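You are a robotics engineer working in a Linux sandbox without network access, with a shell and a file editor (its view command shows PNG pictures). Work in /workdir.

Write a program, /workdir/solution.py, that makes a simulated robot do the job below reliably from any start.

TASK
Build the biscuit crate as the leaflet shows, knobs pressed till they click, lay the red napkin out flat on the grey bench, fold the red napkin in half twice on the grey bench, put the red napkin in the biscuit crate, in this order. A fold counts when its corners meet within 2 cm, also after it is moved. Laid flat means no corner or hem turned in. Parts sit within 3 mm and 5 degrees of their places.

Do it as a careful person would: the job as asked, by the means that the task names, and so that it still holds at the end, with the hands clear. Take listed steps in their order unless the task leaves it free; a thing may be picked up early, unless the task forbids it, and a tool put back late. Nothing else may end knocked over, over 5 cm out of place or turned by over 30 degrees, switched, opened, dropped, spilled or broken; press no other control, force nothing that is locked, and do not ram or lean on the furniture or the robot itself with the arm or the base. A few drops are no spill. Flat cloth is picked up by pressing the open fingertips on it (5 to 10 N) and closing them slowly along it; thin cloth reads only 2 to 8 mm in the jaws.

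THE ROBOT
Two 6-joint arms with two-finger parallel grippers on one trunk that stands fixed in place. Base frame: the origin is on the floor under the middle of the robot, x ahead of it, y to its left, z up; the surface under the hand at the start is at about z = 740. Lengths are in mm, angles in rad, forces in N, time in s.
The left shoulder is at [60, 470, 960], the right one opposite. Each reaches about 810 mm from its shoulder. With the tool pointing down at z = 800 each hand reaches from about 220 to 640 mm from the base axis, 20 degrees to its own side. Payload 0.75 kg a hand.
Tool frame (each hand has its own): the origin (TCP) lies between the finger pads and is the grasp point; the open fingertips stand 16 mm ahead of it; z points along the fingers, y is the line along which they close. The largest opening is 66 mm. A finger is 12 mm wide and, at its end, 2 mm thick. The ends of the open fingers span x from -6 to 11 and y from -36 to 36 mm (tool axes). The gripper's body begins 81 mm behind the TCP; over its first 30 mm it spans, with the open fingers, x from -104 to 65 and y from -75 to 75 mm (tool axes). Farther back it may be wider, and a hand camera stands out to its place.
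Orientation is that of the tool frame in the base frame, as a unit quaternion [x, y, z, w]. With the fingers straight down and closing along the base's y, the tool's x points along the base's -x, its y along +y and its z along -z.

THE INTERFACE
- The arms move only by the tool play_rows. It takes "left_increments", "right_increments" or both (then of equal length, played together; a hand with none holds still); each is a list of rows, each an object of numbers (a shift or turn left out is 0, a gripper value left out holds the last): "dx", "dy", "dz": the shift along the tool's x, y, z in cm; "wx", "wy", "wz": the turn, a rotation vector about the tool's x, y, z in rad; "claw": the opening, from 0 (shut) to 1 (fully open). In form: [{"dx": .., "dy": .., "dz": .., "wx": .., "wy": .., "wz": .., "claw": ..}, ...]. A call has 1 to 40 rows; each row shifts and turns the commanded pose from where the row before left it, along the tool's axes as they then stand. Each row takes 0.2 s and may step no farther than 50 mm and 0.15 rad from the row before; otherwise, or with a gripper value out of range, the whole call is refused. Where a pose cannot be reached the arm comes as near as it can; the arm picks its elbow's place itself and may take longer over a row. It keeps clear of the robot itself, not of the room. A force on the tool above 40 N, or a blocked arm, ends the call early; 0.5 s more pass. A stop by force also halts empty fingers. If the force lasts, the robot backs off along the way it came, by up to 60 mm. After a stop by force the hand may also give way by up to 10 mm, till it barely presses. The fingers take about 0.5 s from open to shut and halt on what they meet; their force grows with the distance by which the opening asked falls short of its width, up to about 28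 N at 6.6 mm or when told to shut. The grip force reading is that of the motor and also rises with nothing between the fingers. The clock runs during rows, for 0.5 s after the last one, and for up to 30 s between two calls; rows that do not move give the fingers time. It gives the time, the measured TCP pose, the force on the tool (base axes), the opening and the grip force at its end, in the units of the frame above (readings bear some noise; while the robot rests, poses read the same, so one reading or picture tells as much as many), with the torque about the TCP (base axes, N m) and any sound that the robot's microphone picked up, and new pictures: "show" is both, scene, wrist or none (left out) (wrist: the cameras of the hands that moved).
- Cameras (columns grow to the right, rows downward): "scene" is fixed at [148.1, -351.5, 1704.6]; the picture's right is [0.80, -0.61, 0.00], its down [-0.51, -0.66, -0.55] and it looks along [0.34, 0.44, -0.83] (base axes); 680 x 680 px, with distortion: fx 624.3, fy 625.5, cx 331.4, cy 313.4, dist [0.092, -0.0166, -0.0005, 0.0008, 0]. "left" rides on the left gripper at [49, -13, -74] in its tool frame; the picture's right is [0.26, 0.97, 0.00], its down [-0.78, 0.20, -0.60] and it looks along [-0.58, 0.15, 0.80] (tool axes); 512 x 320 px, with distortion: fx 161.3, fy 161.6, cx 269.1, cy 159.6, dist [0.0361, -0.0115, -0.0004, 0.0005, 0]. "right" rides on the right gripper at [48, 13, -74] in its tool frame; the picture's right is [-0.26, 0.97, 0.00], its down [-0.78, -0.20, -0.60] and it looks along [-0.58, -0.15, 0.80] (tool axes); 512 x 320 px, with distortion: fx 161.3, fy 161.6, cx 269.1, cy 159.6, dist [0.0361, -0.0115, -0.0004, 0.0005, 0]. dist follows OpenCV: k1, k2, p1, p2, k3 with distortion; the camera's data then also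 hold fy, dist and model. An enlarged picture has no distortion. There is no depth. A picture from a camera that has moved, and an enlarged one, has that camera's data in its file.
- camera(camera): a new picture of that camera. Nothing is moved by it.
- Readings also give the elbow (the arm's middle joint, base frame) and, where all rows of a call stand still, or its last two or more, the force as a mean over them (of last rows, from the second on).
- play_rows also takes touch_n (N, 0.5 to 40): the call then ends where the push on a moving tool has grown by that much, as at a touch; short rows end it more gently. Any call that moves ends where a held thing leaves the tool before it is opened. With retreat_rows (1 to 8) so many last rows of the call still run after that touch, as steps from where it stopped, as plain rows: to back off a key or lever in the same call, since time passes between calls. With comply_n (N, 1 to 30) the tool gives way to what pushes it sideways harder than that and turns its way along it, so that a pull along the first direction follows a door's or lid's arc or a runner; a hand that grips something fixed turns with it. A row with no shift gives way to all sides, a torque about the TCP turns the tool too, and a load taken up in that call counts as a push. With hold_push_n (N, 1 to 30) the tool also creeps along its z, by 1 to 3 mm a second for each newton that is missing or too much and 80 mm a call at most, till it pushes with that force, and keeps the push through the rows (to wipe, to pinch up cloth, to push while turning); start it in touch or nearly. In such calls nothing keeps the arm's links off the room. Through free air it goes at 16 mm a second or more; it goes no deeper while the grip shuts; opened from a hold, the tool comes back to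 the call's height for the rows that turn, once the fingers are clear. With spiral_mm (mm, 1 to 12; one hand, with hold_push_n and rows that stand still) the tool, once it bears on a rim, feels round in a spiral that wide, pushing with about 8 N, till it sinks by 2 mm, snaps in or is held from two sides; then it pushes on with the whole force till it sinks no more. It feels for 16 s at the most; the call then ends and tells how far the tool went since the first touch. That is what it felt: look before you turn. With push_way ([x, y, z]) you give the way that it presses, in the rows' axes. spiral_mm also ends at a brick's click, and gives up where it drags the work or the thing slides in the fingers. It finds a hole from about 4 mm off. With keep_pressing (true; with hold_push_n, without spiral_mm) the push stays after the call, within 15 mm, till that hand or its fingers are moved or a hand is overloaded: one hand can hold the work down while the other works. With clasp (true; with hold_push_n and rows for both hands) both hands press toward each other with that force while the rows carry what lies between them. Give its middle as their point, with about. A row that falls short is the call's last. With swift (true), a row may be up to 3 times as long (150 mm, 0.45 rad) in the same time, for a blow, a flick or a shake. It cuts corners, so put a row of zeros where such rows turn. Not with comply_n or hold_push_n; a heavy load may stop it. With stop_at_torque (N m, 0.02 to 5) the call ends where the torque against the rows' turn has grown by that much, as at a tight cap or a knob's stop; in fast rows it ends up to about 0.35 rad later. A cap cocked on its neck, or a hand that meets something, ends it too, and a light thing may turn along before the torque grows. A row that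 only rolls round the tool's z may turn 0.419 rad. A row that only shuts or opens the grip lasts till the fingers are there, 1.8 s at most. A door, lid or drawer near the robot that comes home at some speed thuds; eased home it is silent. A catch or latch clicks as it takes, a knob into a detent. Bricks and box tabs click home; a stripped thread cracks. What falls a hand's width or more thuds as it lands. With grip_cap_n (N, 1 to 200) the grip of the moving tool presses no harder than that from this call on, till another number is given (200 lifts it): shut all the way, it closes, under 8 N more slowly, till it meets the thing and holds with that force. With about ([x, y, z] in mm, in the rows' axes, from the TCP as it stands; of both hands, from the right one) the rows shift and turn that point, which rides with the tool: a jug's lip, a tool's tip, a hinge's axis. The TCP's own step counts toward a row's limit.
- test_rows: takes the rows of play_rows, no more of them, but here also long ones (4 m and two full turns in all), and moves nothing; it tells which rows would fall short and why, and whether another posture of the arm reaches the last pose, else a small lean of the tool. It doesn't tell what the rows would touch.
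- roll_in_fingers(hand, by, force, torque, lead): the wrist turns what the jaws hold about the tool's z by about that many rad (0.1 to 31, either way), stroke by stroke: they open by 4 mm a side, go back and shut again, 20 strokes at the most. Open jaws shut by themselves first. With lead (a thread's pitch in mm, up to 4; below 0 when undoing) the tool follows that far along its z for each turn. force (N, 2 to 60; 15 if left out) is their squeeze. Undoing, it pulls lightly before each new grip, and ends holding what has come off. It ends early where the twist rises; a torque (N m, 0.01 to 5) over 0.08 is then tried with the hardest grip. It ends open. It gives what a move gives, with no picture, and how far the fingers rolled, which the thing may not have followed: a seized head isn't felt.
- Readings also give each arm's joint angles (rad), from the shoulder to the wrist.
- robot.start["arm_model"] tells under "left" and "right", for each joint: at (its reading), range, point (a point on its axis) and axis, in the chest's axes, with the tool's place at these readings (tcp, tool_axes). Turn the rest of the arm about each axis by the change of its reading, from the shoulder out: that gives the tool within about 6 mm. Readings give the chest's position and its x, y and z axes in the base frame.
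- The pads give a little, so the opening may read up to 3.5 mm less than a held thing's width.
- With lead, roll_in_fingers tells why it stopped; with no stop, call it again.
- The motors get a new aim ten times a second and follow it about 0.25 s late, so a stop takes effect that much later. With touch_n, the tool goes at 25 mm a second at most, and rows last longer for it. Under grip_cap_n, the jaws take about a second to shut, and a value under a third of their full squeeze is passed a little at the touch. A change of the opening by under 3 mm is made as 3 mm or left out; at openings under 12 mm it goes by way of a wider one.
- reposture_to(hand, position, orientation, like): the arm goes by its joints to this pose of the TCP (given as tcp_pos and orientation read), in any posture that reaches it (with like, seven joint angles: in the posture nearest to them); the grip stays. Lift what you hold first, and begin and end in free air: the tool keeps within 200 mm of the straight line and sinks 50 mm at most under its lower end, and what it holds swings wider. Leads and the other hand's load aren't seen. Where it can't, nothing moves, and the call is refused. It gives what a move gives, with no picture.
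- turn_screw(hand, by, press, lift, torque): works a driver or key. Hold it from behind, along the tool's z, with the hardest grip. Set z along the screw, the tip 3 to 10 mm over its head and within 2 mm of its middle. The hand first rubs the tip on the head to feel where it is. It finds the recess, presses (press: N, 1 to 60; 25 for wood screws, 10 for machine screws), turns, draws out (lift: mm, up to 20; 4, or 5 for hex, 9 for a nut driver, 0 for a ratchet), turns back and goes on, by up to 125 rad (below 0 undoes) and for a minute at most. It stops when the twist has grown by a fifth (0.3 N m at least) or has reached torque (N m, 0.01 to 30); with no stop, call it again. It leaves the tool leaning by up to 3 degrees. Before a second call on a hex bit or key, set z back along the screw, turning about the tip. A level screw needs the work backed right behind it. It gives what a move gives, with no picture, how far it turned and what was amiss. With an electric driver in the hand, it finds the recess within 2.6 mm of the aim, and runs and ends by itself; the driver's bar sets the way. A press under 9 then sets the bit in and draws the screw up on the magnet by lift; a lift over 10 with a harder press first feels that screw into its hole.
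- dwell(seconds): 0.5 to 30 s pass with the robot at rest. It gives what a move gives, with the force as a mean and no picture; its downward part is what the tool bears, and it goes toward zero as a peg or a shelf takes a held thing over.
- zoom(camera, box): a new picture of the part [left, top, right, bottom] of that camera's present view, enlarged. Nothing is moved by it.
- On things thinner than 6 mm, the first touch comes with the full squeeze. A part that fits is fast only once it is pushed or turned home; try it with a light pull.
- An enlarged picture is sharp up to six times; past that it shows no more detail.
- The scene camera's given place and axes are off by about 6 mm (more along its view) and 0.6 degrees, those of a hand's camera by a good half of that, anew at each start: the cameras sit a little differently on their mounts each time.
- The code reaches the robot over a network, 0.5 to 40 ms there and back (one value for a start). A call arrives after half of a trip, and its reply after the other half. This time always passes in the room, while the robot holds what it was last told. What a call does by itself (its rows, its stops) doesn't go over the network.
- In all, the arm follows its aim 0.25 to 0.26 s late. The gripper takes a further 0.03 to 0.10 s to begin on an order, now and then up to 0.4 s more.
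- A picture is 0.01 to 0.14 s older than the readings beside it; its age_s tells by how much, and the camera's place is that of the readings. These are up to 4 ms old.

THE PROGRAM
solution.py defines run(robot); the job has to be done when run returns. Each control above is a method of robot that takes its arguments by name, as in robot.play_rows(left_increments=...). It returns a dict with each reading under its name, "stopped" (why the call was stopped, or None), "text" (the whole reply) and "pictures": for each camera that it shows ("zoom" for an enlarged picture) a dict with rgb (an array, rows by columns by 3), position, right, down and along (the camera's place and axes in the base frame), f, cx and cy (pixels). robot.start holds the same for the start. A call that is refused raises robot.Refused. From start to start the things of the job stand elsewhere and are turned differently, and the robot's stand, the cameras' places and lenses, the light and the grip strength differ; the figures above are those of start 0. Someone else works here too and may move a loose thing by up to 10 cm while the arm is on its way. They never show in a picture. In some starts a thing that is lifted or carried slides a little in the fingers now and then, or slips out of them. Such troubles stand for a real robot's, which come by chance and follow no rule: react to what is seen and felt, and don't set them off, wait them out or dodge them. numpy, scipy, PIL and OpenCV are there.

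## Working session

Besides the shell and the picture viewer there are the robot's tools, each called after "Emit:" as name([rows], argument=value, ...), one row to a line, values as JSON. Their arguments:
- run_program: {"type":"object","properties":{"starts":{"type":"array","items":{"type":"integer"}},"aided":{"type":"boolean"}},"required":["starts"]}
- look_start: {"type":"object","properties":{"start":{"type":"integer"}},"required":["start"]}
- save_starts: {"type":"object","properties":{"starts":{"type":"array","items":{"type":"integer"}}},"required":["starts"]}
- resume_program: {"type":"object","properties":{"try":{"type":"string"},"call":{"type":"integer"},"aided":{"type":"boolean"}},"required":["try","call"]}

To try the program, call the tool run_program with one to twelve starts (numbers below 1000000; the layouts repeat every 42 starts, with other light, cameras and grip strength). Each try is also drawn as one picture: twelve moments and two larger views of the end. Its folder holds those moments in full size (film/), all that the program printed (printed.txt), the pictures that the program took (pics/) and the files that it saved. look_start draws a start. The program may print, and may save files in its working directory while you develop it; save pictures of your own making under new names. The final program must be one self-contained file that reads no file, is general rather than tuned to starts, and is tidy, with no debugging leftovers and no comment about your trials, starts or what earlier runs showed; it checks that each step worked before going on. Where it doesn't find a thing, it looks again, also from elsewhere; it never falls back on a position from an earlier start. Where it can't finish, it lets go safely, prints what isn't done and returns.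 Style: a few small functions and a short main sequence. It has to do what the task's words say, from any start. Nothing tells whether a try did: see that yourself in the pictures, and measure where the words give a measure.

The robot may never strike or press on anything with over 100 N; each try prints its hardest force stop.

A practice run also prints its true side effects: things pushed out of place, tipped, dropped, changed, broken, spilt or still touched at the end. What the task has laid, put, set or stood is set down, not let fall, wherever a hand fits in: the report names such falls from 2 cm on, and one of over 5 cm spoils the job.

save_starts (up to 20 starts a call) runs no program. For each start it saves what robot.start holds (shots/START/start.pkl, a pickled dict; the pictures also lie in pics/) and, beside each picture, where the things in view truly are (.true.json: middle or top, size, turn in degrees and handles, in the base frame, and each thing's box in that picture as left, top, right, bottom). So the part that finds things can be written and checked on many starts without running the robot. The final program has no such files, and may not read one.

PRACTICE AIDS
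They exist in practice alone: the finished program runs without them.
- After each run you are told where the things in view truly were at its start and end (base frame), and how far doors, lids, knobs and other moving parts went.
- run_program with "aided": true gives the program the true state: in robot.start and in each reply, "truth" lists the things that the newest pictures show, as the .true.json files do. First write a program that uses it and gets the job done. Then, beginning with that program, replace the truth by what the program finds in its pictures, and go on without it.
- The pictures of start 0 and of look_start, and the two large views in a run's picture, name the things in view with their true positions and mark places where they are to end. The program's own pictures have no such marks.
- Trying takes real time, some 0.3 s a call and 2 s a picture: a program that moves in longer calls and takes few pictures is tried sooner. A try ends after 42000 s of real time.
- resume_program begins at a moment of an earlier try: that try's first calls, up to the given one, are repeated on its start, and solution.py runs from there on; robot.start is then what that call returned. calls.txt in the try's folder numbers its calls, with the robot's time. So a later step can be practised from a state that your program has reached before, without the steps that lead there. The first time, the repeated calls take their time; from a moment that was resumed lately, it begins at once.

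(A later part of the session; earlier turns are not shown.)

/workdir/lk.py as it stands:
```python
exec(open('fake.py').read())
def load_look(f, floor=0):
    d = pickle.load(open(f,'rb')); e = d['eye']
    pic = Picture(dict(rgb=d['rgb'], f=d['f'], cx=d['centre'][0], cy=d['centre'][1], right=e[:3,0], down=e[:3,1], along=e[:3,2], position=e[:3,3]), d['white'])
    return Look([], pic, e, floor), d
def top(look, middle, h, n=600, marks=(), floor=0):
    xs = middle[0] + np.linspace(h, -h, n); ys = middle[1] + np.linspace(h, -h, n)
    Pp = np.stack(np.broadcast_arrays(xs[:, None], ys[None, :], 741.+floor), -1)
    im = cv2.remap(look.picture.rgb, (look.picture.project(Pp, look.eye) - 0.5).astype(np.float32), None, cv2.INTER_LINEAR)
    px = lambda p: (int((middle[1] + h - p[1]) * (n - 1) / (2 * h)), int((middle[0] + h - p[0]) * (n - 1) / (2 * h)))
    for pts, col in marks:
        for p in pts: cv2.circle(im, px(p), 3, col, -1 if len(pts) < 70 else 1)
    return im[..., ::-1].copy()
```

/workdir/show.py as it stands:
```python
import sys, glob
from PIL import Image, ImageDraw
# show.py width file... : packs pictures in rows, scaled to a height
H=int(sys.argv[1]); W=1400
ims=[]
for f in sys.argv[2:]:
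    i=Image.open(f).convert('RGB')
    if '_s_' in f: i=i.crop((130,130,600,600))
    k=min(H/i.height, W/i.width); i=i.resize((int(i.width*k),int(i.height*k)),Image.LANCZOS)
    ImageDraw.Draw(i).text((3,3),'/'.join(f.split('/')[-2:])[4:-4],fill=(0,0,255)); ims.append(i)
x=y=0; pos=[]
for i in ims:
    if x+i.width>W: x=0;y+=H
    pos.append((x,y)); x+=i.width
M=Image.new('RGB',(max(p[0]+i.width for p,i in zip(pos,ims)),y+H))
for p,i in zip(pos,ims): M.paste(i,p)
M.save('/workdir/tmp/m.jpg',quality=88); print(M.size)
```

```bash
cd /workdir; cat lib/f_parts.py lib/p_main.py lib/dev.py; ls runs/096_start3 | head -80
```

```text
# ---------------------------------------------------------------- the parts of the crate

FLOOR, POST_TOP, PEG_TOP, PITCH = 8.0, 58.6, 77.6, 115.0     # heights over the bench; grooves and pegs lie at +-PITCH


def base_shape():
    plate = np.vstack([block([-125.5, 125.5], [-125.5, 125.5], [0, FLOOR]), block([-126, 126], [-126, 126], [0.5, 7.5])])
    ribs = [slab([(a, FLOOR), (b, FLOOR), (a, POST_TOP - 4), (b, POST_TOP - 4), (a + 1.5, POST_TOP), (b - 1.5, POST_TOP)],
                 [104, 110]) for a, b in ((104, 111.6), (118.4, 126))]
    post = [block([110, 126], [110, 126], [FLOOR, POST_TOP]), *ribs, *(rib[:, [1, 0, 2]] for rib in ribs),
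            lathe([(3.9, POST_TOP), (3.9, PEG_TOP - 3), (2.8, PEG_TOP)], (PITCH, PITCH))]
    return Shape("wood", [plate] + [solid @ turn(Z, 90 * k).T for k in range(4) for solid in post])


def side_shape(colour):
    arch = slab([(90 * np.cos(a), 50 + 22 * np.sin(a)) for a in np.linspace(0, np.pi, 25)], [-3, 3])
    return Shape(colour, [block([-109, 109], [-3, 3], [0, 50])] + [arch] * (colour == "cream"))


def rail_shape():
    leg = [(46.8, 8), (37.3, 8), (37.3, 32)] + [(35.5 + 11.3 * np.cos(a), 30.7 + 11.3 * np.sin(a)) for a in np.linspace(0, np.pi / 2, 5)]
    solids = [block([-126, 126], [-11, 11], [0, 8]), block([-37.5, 37.5], [-6, 6], [32, 42])]
    return Shape("brown", solids + [slab([(s * x, z) for x, z in leg], [-6, 6]) for s in (1, -1)],
                 holes=[(np.array([s * PITCH, 0, 8]), 4.35) for s in (1, -1)])


BASE, RAIL = base_shape(), rail_shape()
RED, CREAM, GREEN = map(side_shape, ("red", "cream", "green"))
KNOB = Shape("red", [lathe([(8.8, 0), (8.8, 10.7)]), lathe([(8.8, 10.7), (11, 15.4), (11, 20), (7.8, 26), (3, 28)])])
BULB = np.array([0, 0, 17.7])            # the middle of a knob's head
RACK = Shape("grey", [block([-121, 121], [-68, 68], [0, 11.5])])
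BOARD = Shape("grey", [block([-185, 135], [-75, 150], [-8, 0]), block([-100, 100], [75, 150], [0, 12])]
              + [lathe([(3, 0), (3, 8)], (-165, 37.5 + y), 8) for y in (-80, -27, 27, 80)], spacing=50)


# ---------------------------------------------------------------- the job

def free_hands(cell):
    """Sets down whatever the hands hold, and takes them clear."""
    room_over = relief(cell.things)
    for arm in cell.arms:
        for elsewhere in (False, True):
            with contextlib.suppress(Failed, cell.robot.Refused):
                if 1 < arm.width < 27 and arm.squeeze > 0.25:
                    if elsewhere:
                        arm.swing(frame([400, 330 * side_of(arm), CARRY + 25], pointing_down()))
                    spare = room_over(apply(arm.goal, hand_points(arm.width))) - 26
                    glide({arm: [at_height(arm, stance_of(arm)[2] - BENCH - max(spare, 0))]}, 10)
                break
        with contextlib.suppress(Failed, cell.robot.Refused):
            any(arm.play([arm.goal] * 3, max(arm.width, 36), grip_cap_n=200) for _ in range(2))
            back_off([arm], 170)
    for arm in cell.arms:
        with contextlib.suppress(Failed, cell.robot.Refused):
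            park(arm)


def persist(cell, step, tries, undo=None):
    """Does a step. After a failure it frees the hands, undoes what is in the way, and begins the step anew."""
    for attempt in range(tries):
        try:
            if attempt and undo:
                undo(cell)
            return step(cell)
        except (Failed, cell.robot.Refused) as reason:
            log('RETRY', step.__name__, reason)
            if attempt == tries - 1 or not cell.has_time():
                raise
            free_hands(cell)


def build_crate(cell):
    parts = survey(cell)
    for arm in cell.arms:
        calibrate(cell, arm, cell.base)
        park(arm)
    persist(cell, put_aside, 3)
    move_crate(cell, cell.left, CRATE_AT, 9)
    build_walls(cell, parts)
    checkpoint(cell, 'walls')
    if persist(cell, fit_knobs, 3):
        print("Not done: a knob is on its peg but was not heard to click.")


def make_room(cell):
    """Moves the crate from between the hands to the right."""
    put_aside(cell)
    move_crate(cell, cell.right, CRATE_ASIDE, 13)


def stow_napkin(cell):
    lay_flat(cell)
    checkpoint(cell, 'flat')
    fold(cell, 1)
    checkpoint(cell, 'once')
    fold(cell, 2)
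    checkpoint(cell, 'twice')
    put_in(cell)


def run(robot):
    robot = Spy(robot) #D
    cell = Cell(robot)
    try:
        build_crate(cell)
        checkpoint(cell, 'built')
        persist(cell, make_room, 3)
        checkpoint(cell, 'room')
        persist(cell, stow_napkin, 30, take_out)
        log('DONE')
    except (Failed, robot.Refused) as reason:
        print(f"Not done: {reason}.")
        log('FAILED', reason)
    free_hands(cell)


import time, pickle, os
np.set_printoptions(precision=1, suppress=True, linewidth=200)
LOG = open('log.txt', 'w')
CLOCK = [0.0, 0]; SEEN = {}
def log(*a):
    print('%4.0f #%d' % tuple(CLOCK), *['%.2f' % x if isinstance(x, float) else x for x in a], file=LOG); LOG.flush()
class Spy:
    def __init__(s, robot): s.r = robot; s.start = robot.start; s.Refused = robot.Refused
    def __getattr__(s, n):
        f = getattr(s.r, n)
        def g(**k):
            CLOCK[1] += 1
            r = f(**k)
            if 'clock' in r: CLOCK[0] = r['clock']
            if P.get('jaws') and 'left_width' in r: log('      jaws', n, {a: b for a, b in k.items() if 'incr' not in a and n == 'play_rows'}, [np.round([row['claw'] * 66 for row in v if 'claw' in row][-2:], 1).tolist() for a, v in k.items() if 'incr' in a], r['left_width'], r['left_grasp_force'], '|', r['right_width'], r['right_grasp_force'])
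            for name in {t['name'] for t in r.get('truth', [])}:
                for c in [np.array(t['centre']) for t in r['truth'] if t['name'] == name and 'centre' in t and 'napkin' not in name]:
                    old = SEEN.setdefault(name, [])
                    if all(np.linalg.norm(c - o) > 12 for o in old):
                        old.append(c)
                        if c[2] < 800 and CLOCK[1] > 8: log('   TRUTH', name, c)
            if r.get('stopped'): log('   STOP', n, r['stopped'][:150])
            for l in r.get('text', '').split('\n'):
                if 'out of reach' in l: log('   SHORT', l[:200])
            for l in r.get('text', '').split('\n'):
                if 'sound' in l or 'hear' in l: log('   SOUND', l[:150])
            return r
        return g
def rep(a, tag=''):
    g = gap(a.goal, a.pose)
    log(tag, a.side[0], 'p', a.pose[:3, 3], 'err', g[:3], np.degrees(g[3:]), 'F', a.force, 'w', a.width)
def truths(robot, cam='scene'):
    return robot.camera(camera=cam).get('truth', [])
def truth(robot, name, cam='scene'):
    return [t for t in truths(robot, cam) if t['name'] == name]
def true_frame(t,z=740,dyaw=90):
    return frame([*t['centre'][:2],z],turn(Z,t['yaw']+dyaw))
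def deg(g): return np.r_[g[:3], np.degrees(g[3:])]
def draw(name, views, things, others=()):
    ims=[]
    for pic, eye in views:
        im = pic.rgb.copy()
        for t in things:
            pts,px,n,free=visible_edges(t,list(things)+[o for o in others if o not in things],pic,eye.T,False)
            for p,f in zip(px,free):
                x,y=p.astype(int); im[y:y+2,x:x+2]=(0,255,255) if f else (0,0,255)
        k=400/im.shape[0]
        ims.append(cv2.resize(im,None,fx=k,fy=k,interpolation=cv2.INTER_AREA if k<1 else cv2.INTER_CUBIC))
    cv2.imwrite('v%04d_%s.jpg' % (CLOCK[1], name), np.hstack(ims)[..., ::-1])
def checkpoint(cell, name):
    import copy
    r = cell.robot
    for o in (cell, cell.scene, *cell.arms, *[a.camera for a in cell.arms]): o.robot = None
    shapes = {id(globals()[n]): n for n in ('BASE', 'RAIL', 'RED', 'CREAM', 'GREEN', 'KNOB', 'RACK')}
    state = dict(call=CLOCK[1], scene_eye=cell.scene_eye, things=[(t.T, shapes[id(t.shape)], cell.built.get(t)) for t in cell.things],
                 arms=[{k: v for k, v in a.__dict__.items() if k not in ('camera', 'robot', 'holding')} for a in cell.arms], start=r.start)
    for o in (cell, cell.scene, *cell.arms, *[a.camera for a in cell.arms]): o.robot = r
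    pickle.dump(state, open('%s%d.pkl' % (name, CLOCK[1]), 'wb')); log('CHECKPOINT', name)
def restore(robot, path, call=None):
    state = pickle.load(open(path, 'rb')); now = robot.start
    robot.start = state['start']; CLOCK[1] = call or state['call']
    cell = Cell(robot); cell.scene_eye = state['scene_eye']
    for a, d in zip(cell.arms, state['arms']): a.__dict__.update(d)
    if call:
        now = robot.dwell(seconds=0.5)
        for a in cell.arms:
            a.read(now); a.goal, a.q, a.aim, a.at, a.trim = a.pose, a.joints, a.told(a.joints), a.joints, np.zeros(6)
    for T, n, place in state['things']:
        t = Guess(T, globals()[n]); cell.things.append(t)
        if place is not None: cell.built[t] = place
        if n == 'BASE': cell.base = t
        if n == 'RACK': cell.rack = t
    return cell
def draw_look(look, middle, half, name='look', marks=()):
    h = half * 1.15; n = 330 if half > 120 else 200
    xs = middle[0] + np.linspace(h, -h, n); ys = middle[1] + np.linspace(h, -h, n)
    P = np.stack(np.broadcast_arrays(xs[:, None], ys[None, :], 741.), -1)
    im = cv2.remap(look.picture.rgb, (look.picture.project(P, look.eye) - 0.5).astype(np.float32), None, cv2.INTER_LINEAR)
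    px = lambda p: (int((middle[1] + h - p[1]) * (n - 1) / (2 * h)), int((middle[0] + h - p[0]) * (n - 1) / (2 * h)))
    for T in marks:
        if np.ndim(T) == 1: cv2.circle(im, px(T), 3, (0, 0, 255), 1)
        else:
            for d in (X, Y): cv2.line(im, px(T[:3, 3]), px(apply(T, 30 * d)), (0, 0, 255), 1)
    cv2.imwrite(('v%04d_%s.jpg' if half > 120 or PEEK[0] else 'h%04d_%s.jpg') % (CLOCK[1], name), im[..., ::-1])
    p = look.picture
    if not marks: pickle.dump(dict(rgb=p.rgb, f=p.f, centre=p.centre, eye=look.eye, white=p.white, middle=middle, half=half), open('v%04d_%s.pkl' % (CLOCK[1], name), 'wb'))
def snap(arm, at, tag, half=55):
    pic = arm.camera.shoot(arm.camera.box_round(np.asarray(at) + block([-half, half], [-half, half], [0, 25]), arm.eye(arm.joints), 0))
    cv2.imwrite('p%04d_%s.jpg' % (CLOCK[1], tag), pic.rgb[..., ::-1])
ORACLE = [None]
def gaps(robot, tag, layers=0, cam='scene'):
    t = nap(robot, tag, cam); ORACLE[0] = None
    if t:
        C = np.array(t['own_corners'])
        g = [round(float(np.linalg.norm(C[i] - C[j]))) for i, j in ((0, 1), (0, 2), (0, 3), (1, 2), (1, 3), (2, 3))]
        log('      gaps', tag, g)
        if layers > 1 and P.get('oracle'): ORACLE[0] = (sorted(g)[1] if layers == 2 else max(g)) <= P['oracle']
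def nap(robot, tag='', cam='scene'):
    if 'truth' not in robot.start: return
    r = robot.camera(camera=cam)
    if tag in ('hang2', 'end') or tag[:1] == '!': cv2.imwrite('v%04d_s_%s.jpg' % (CLOCK[1], tag), np.asarray(r['pictures'][cam]['rgb'])[..., ::-1])
    for t in r.get('truth', []):
        if 'napkin' in t['name']:
            log('   NAP', tag, np.array(t['own_corners']).astype(int).tolist(), t['lies_open'], t['top_z']); return t
PEEK = [False]; P = {}
def peek(arms, tag, half=40):
    if PEEK[0]:
        for a in arms: snap(a, stance_of(a)[:3] - 8 * Z, tag + a.side[0], half); rep(a, '    ' + tag)
def next_params():
    import json
    todo = json.load(open('/workdir/tmp/params.json')); json.dump(todo[1:], open('/workdir/tmp/params.json', 'w'))
    P.update(todo[0]); log('PARAMS', todo[0])
def zoomed(cell, at, tag, half=200):
    pic = cell.scene.shoot(cell.scene.box_round(np.asarray(at) + block([-half, half], [-half, half], [0]), cell.scene_eye, 0))
    cv2.imwrite('p%04d_%s.jpg' % (CLOCK[1], tag), pic.rgb[..., ::-1])
calls.txt
film
film.png
h0091_look.jpg
log.txt
pics
printed.txt
solution.py
v0005_survey.jpg
v0086_look.jpg
v0086_look.pkl
v0091_look.pkl
v0109_look.jpg
v0109_look.pkl
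v0141_take.jpg
v0154_watch.jpg
v0160_watch.jpg
v0165_watch.jpg
v0170_watch.jpg
v0177_take.jpg
v0190_watch.jpg
v0196_watch.jpg
v0201_watch.jpg
v0206_watch.jpg
v0211_watch.jpg
v0218_take.jpg
v0231_watch.jpg
v0237_watch.jpg
v0242_watch.jpg
v0247_watch.jpg
v0254_take.jpg
v0267_watch.jpg
v0273_watch.jpg
v0278_watch.jpg
v0283_watch.jpg
v0290_take.jpg
v0303_watch.jpg
v0309_watch.jpg
v0314_watch.jpg
v0319_watch.jpg
v0327_take.jpg
v0341_watch.jpg
v0347_watch.jpg
v0352_watch.jpg
v0357_watch.jpg
v0372_knob.jpg
v0379_pick.jpg
v0389_peg.jpg
v0393_peg.jpg
v0396_peg.jpg
v0399_peg.jpg
v0404_peg.jpg
v0408_peg.jpg
v0411_peg.jpg
v0418_press.jpg
v0434_knob.jpg
v0439_pick.jpg
v0458_knob.jpg
v0463_pick.jpg
v0472_peg.jpg
v0476_peg.jpg
v0479_peg.jpg
v0487_press.jpg
v0506_knob.jpg
v0512_pick.jpg
v0531_knob.jpg
v0536_pick.jpg
v0545_peg.jpg
v0568_knob.jpg
v0576_pick.jpg
v0587_knob.jpg
v0592_pick.jpg
v0603_knob.jpg
v0608_pick.jpg
v0617_peg.jpg
v0621_peg.jpg
v0624_peg.jpg
v0631_press.jpg
v0647_knob.jpg
v0652_pick.jpg
```

```bash
cd /workdir; sed -n '/#521 == knob/,$p' runs/096_start3/log.txt | cut -c1-220 | head -70; python3 show.py 300 runs/096_start3/v0531_knob.jpg runs/096_start3/v0545_peg.jpg runs/096_start3/v0568_knob.jpg runs/096_start3/v0647_knob.jpg runs/096_start3/v0679_knob.jpg runs/096_start7/v0428_knob.jpg
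```

```text
 572 #521 == knob 2
 575 #525 spots [394.9 372.4 389.8 333.4]
 582 #531 knob [394.9 372.4 756. ] [0.82, 0.46, 0.29, 0.3] [392.9 373.2 766.2] tilt 86.45 -91.78
 582 #532 crate 0 0.60 [-0.1 -0.  -0.1]
 582 #532 rise 4.00
 582 #532 plan 4.52
 592 #536 pick 0.66 [ 0.4 -0.9  1.3] [0.6 0.  0.5] tool [ 0.   0.7 -0.7] [-0.  -0.7 -0.7]
 595 #537 at l p [393.4 362.1 777.3] err [ 0.4 -1.3 -0.1] [0.1 0.3 0.1] F [-6.9  4.   4.2] w 30.80
 596 #538 shut l p [393.6 362.  776.9] err [ 0.7 -1.3 -0.5] [ 0.  -0.1 -0. ] F [ 1.1 -3.   5.3] w 21.10
 599 #540 seat [279.3 -39.  806.6] tool [-0.5 -0.5 -0.7] [-0.5 -0.5  0.7]
 602 #541    TRUTH green fir side [399. -68. 775.]
 602 #541    TRUTH green fir side [401. 162. 775.]
 602 #541    TRUTH crate base [400.  47. 779.]
 602 #541    TRUTH cream arched side [515.  48. 786.]
 602 #541    TRUTH red star side [284.  47. 775.]
 605 #545   peg 0.59 [0.22, 0.02] moved [ 0.6 -0.2 -1.8  0.1  3.   0. ] off [ 0.2  0.8 21.2] axis [ 2.9 -0.5] err [-0.4  0.8 -1.9] F [-0.1 -0.1  2.9]
 618 #551 == knob 2
 618 #551 RETRY fit_knobs the left arm cannot reach [411.  37. 988.]
 628 #558 == knob 2
 630 #562 spots [401.6 392.3 397.1 345.1 533.5 -35.7 281.8 211. ]
 636 #568 knob [401.6 392.3 756. ] [0.27, 0.2, 0.34, 0.42] [398.7 381.7 759.8] tilt 127.52 -69.64
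 636 #569 crate 0 0.16 [0.5 2.9 2.3]
 636 #572 crate 1 0.51 [ 0.4 -0.2 -0.2]
 636 #572 rise 4.00
 636 #572 plan inf
 636 #572 plan rest 82 7.45
 646 #576 pick 0.30 [-1.1 -2.2  1.5] [-0.5  1.9 -2.5] tool [-0.  0. -1.] [-0.3  0.9  0. ]
 648 #577 == knob 2
 650 #581 spots [401.6 392.  397.  345.2]
 657 #587 knob [397.  345.2 756. ] [0.34, 0.37, 0.32, 0.19] [392.7 330.3 761.9] tilt 163.79 90.07
 657 #588 crate 0 0.76 [-0.2  0.2  0. ]
 657 #588 rise 4.00
 657 #588 plan inf
 657 #588 plan rest 82 inf
 657 #588 plan rest 163.79 3.83
 668 #592 pick 0.29 [-0.3 -0.3  0.5] [0.8 0.3 0.1] tool [ 0. -0. -1.] [-0.  1. -0.]
 669 #593 == knob 2
 671 #597 spots [397.9 378.3 397.2 345.2]
 678 #603 knob [397.9 378.3 756. ] [0.81, 0.49, 0.28, 0.15] [396.2 378.5 766.5] tilt 83.01 -90.41
 678 #604 crate 0 0.78 [-0.   0.1 -0. ]
 678 #604 rise 3.75
 678 #604 plan 3.77
 686 #608 pick 0.89 [-0.1 -0.4  2.2] [-0.9  0.   0.3] tool [ 0.   0.7 -0.7] [0.  0.7 0.7]
 688 #609 at l p [397.  363.5 774.4] err [ 1.  -1.2  0.3] [-0.3 -0.4 -0.1] F [-3.7  1.7  4.1] w 30.80
 690 #610 shut l p [397.3 363.3 773.9] err [ 1.3 -1.4 -0.2] [-0.3 -0.4 -0.1] F [-7.   5.5  4.5] w 21.10
 693 #612 seat [515.7 161.7 806.6] tool [ 0.3 -0.5 -0.8] [-0.4  0.7 -0.6]
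 698 #617   peg 0.75 [0.72, 0.84] moved [ 0.6  0.9 -0.8 -1.  -0.4  0. ] off [ 0.8  1.7 24.1] axis [-0.2  0.9] err [ 0.2  0.7 -0. ] F [ 2.2 -0.7  3.6]
 701 #621   peg 0.83 [0.75, 0.82] moved [ 0.   0.  -0.4  1.2  0.6  0. ] off [ 0.1  0.5 14.7] axis [ 0.6 -1.2] err [ 0.1  0.5 -0.9] F [0.9 0.8 4. ]
 705 #624   peg 0.82 [0.95, 0.78] moved [ 0.3  0.2  0.   1.1 -0.4  0. ] off [0.3 0.8 1.3] axis [-0.6 -0.9] err [-0.1  0.6  0.3] F [ 0.6 -1.   5.2]
 709 #627 press plan 0.39 left [ 0.1 -0.  -1. ] [0.5 0.9 0. ]
 713 #631   press look 0.75 [-1.2  0.6  0. ]
 720 #635    SOUND heard: snap
 720 #635   lean 6 off [ 0.7 -0.9  0.4] F [ 2.8 -2.4 18.1] w 4.20
 723 #637 == knob 1
 726 #641 spots [397.2 345. ]
 732 #647 knob [397.2 345.  756. ] [0.35, 0.22, 0.39, 0.31] [392.9 330.6 762. ] tilt 162.32 89.24
 732 #648 crate 0 0.75 [0.4 0.1 0.1]
 732 #648 rise 4.00
 732 #648 plan inf
 732 #648 plan rest 82 inf
 732 #648 plan rest 162.32 3.64
 745 #652 pick 0.33 [-0.3 -0.9  0.3] [ 1.6 -1.5 -0.5] tool [-0. -0. -1.] [-0. -1.  0.]
 747 #653 at l p [393.5 333.5 775.1] err [ 0.9 -0.3  3.3] [ 0.  -0.4  0.1] F [ 0.9  0.2 15.7] w 31.30
 749 #654 shut l p [391.8 333.2 774.8] err [-0.8 -0.6  3.1] [-0.3  0.1  0.1] F [-4.6  0.5 16.9] w 19.60
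 757 #659    TRUTH red corner knob [395. 408. 778.]
 762 #661 == knob 1
 762 #661 RETRY fit_knobs the left arm cannot reach [411.  37. 988.]
 772 #668 == knob 1
 774 #672 spots [396.5 421.4]
 781 #679 knob [396.5 421.4 756. ] [0.24, 0.44, 0.2, 0.16] [393.1 410.9 759.3] tilt 125.56 -64.05
(960, 1800)
```

View /workdir/tmp/m.jpg

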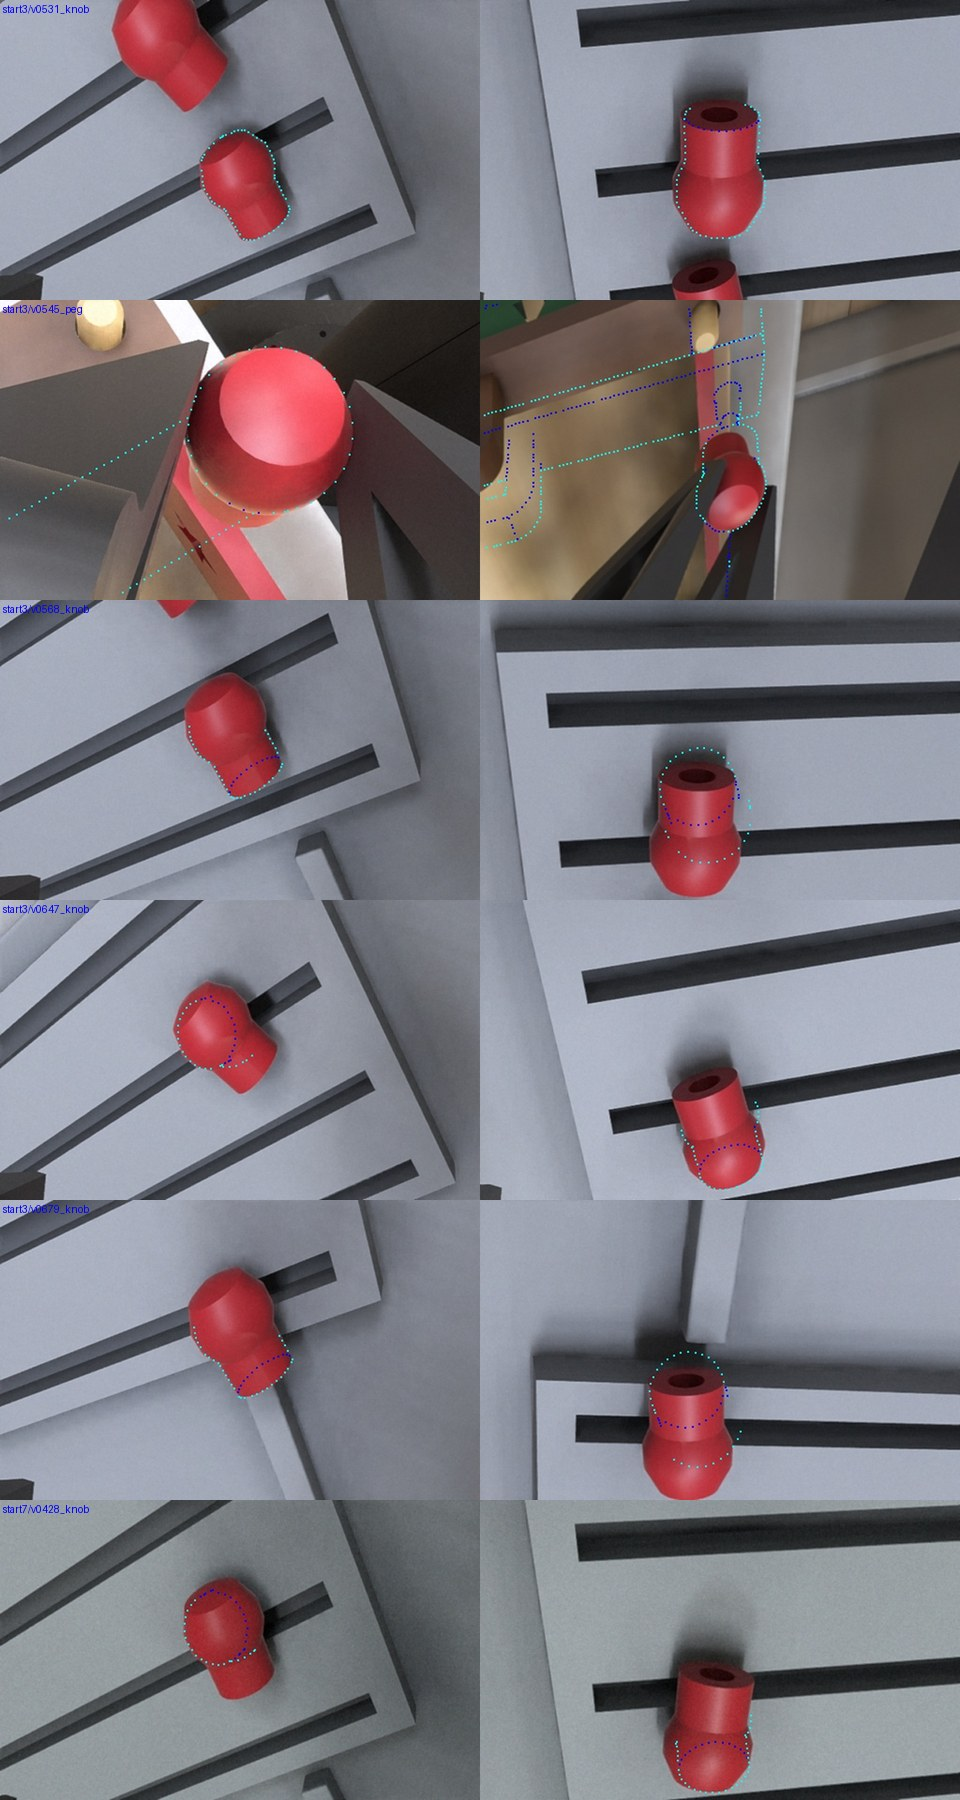

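```bash
cd /workdir; cat mock.py | head -60; grep -n "crate\|TRUTH crate" runs/096_start3/log.txt | sed -n '1,200p' | tail -22 | cut -c1-160; ls runs/096_start17/*.pkl
```

```text
exec(open('lk.py').read())
P={}; ORACLE=[None]; CLOCK=[0,0]
for _n in ('draw','draw_look','rep','nap','gaps','peek','snap','checkpoint'): globals()[_n]=lambda *a,**k:None
deg=lambda g: np.r_[g[:3], np.degrees(g[3:])]
class Mock:
    class Refused(Exception): pass
    def __init__(s, n=3):
        s.start=pickle.load(open(f'shots/{n}/start.pkl','rb')); s.t=0.0; s.w={'left':66.,'right':66.}
    def bind(s, cell): s.cell=cell; s.T={a.side:a.aim.copy() for a in cell.arms}
    def reply(s):
        r=dict(stopped=None,text='',clock=s.t)
        for a in s.cell.arms:
            T=s.T[a.side]; q=angles(shifted(T,-a.shoulder),a.q)+lags(a.q).mean(0); T=a.told(q)
            r.update({a.side+'_tcp_pos':T[:3,3],a.side+'_orientation':Rotation.from_matrix(T[:3,:3]).as_quat(),a.side+'_joint angles':np.insert(q*a.signs,2,0),a.side+'_width':s.w[a.side],a.side+'_grasp_force':1.5,a.side+'_wrist_force':[0,0,0]})
        return r
    def play_rows(s,**k):
        for side in s.T:
            for row in k.get(side+'_increments',[]):
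                s.T[side]=s.T[side]@frame(10*np.array([row['dx'],row['dy'],row['dz']]),rotation([row['wx'],row['wy'],row['wz']]))
                assert 0<=row.get('claw',0)<=1
                s.w[side]=row.get('claw',s.w[side]/66)*66 or 5
        s.t+=0.5+0.2*max(len(v) for a,v in k.items() if 'incr' in a); return s.reply()
    def reposture_to(s,hand,position,orientation,like): s.T[hand]=frame(position,Rotation.from_quat(orientation).as_matrix()); s.t+=2; return s.reply()
    def dwell(s,seconds): s.t+=seconds; return s.reply()
def fresh(n=3):
    r=Mock(n); c=Cell(r); r.bind(c); c.base=Guess(CRATE_ASIDE,BASE); c.things=[c.base]
    for sh,x,y in ((CREAM,1,0),(RED,-1,0),(GREEN,0,1),(GREEN,0,-1),(RAIL,0,1),(RAIL,0,-1)):
        t=Guess(np.eye(4),sh); c.things.append(t); c.built[t]=frame([x*PITCH,y*PITCH,POST_TOP if sh is RAIL else FLOOR],turn(Z,90*x))
    for x in (-PITCH,PITCH):
        for y in (-PITCH,PITCH): t=Guess(np.eye(4),KNOB); c.things.append(t); c.built[t]=frame([x,y,POST_TOP+8])
    c.place_crate(CRATE_ASIDE); c.room_over=relief(c.things); park(*c.arms); return c
33: 114 #120 crate 0 0.18 [ 1.1  0.5 -0.4]
34: 114 #123 crate 1 0.62 [-0.2 -0.8 -0.6]
36: 117 #124    TRUTH crate base [407.  74. 779.]
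37: 117 #125 crate 0 0.10 [-2.2 -4.4  0.5]
38: 117 #128 crate 1 0.59 [ 2.  -0.1  0.6]
40: 118 #130 crate 0 0.07 [1.  0.8 0.2]
41: 118 #133 crate 1 0.57 [ 2.1 -0.5  0.7]
43: 123 #137 crate 0 0.82 [-0.7 -0.2 -0.4]
137: 358 #373 crate 0 0.65 [-0.3  0.5  0.1]
159: 439 #435 crate 0 0.57 [-0.3  0.3 -0.1]
172: 477 #459 crate 0 0.55 [ 0.1 -0.  -0.1]
191: 541 #507 crate 0 0.59 [0.1 0.  0. ]
204: 582 #532 crate 0 0.60 [-0.1 -0.  -0.1]
213: 602 #541    TRUTH crate base [400.  47. 779.]
222: 636 #569 crate 0 0.16 [0.5 2.9 2.3]
223: 636 #572 crate 1 0.51 [ 0.4 -0.2 -0.2]
231: 657 #588 crate 0 0.76 [-0.2  0.2  0. ]
240: 678 #604 crate 0 0.78 [-0.   0.1 -0. ]
257: 732 #648 crate 0 0.75 [0.4 0.1 0.1]
271: 781 #680 crate 0 0.67 [-0.3 -0.4 -0.2]
279: 806 #698 crate 0 0.69 [-0.2  0.  -0.1]
287: 822 #711 crate 0 0.67 [0.1 0.2 0. ]
runs/096_start17/v0086_look.pkl
runs/096_start17/v0091_look.pkl
runs/096_start17/v0109_look.pkl
runs/096_start17/walls379.pkl
```

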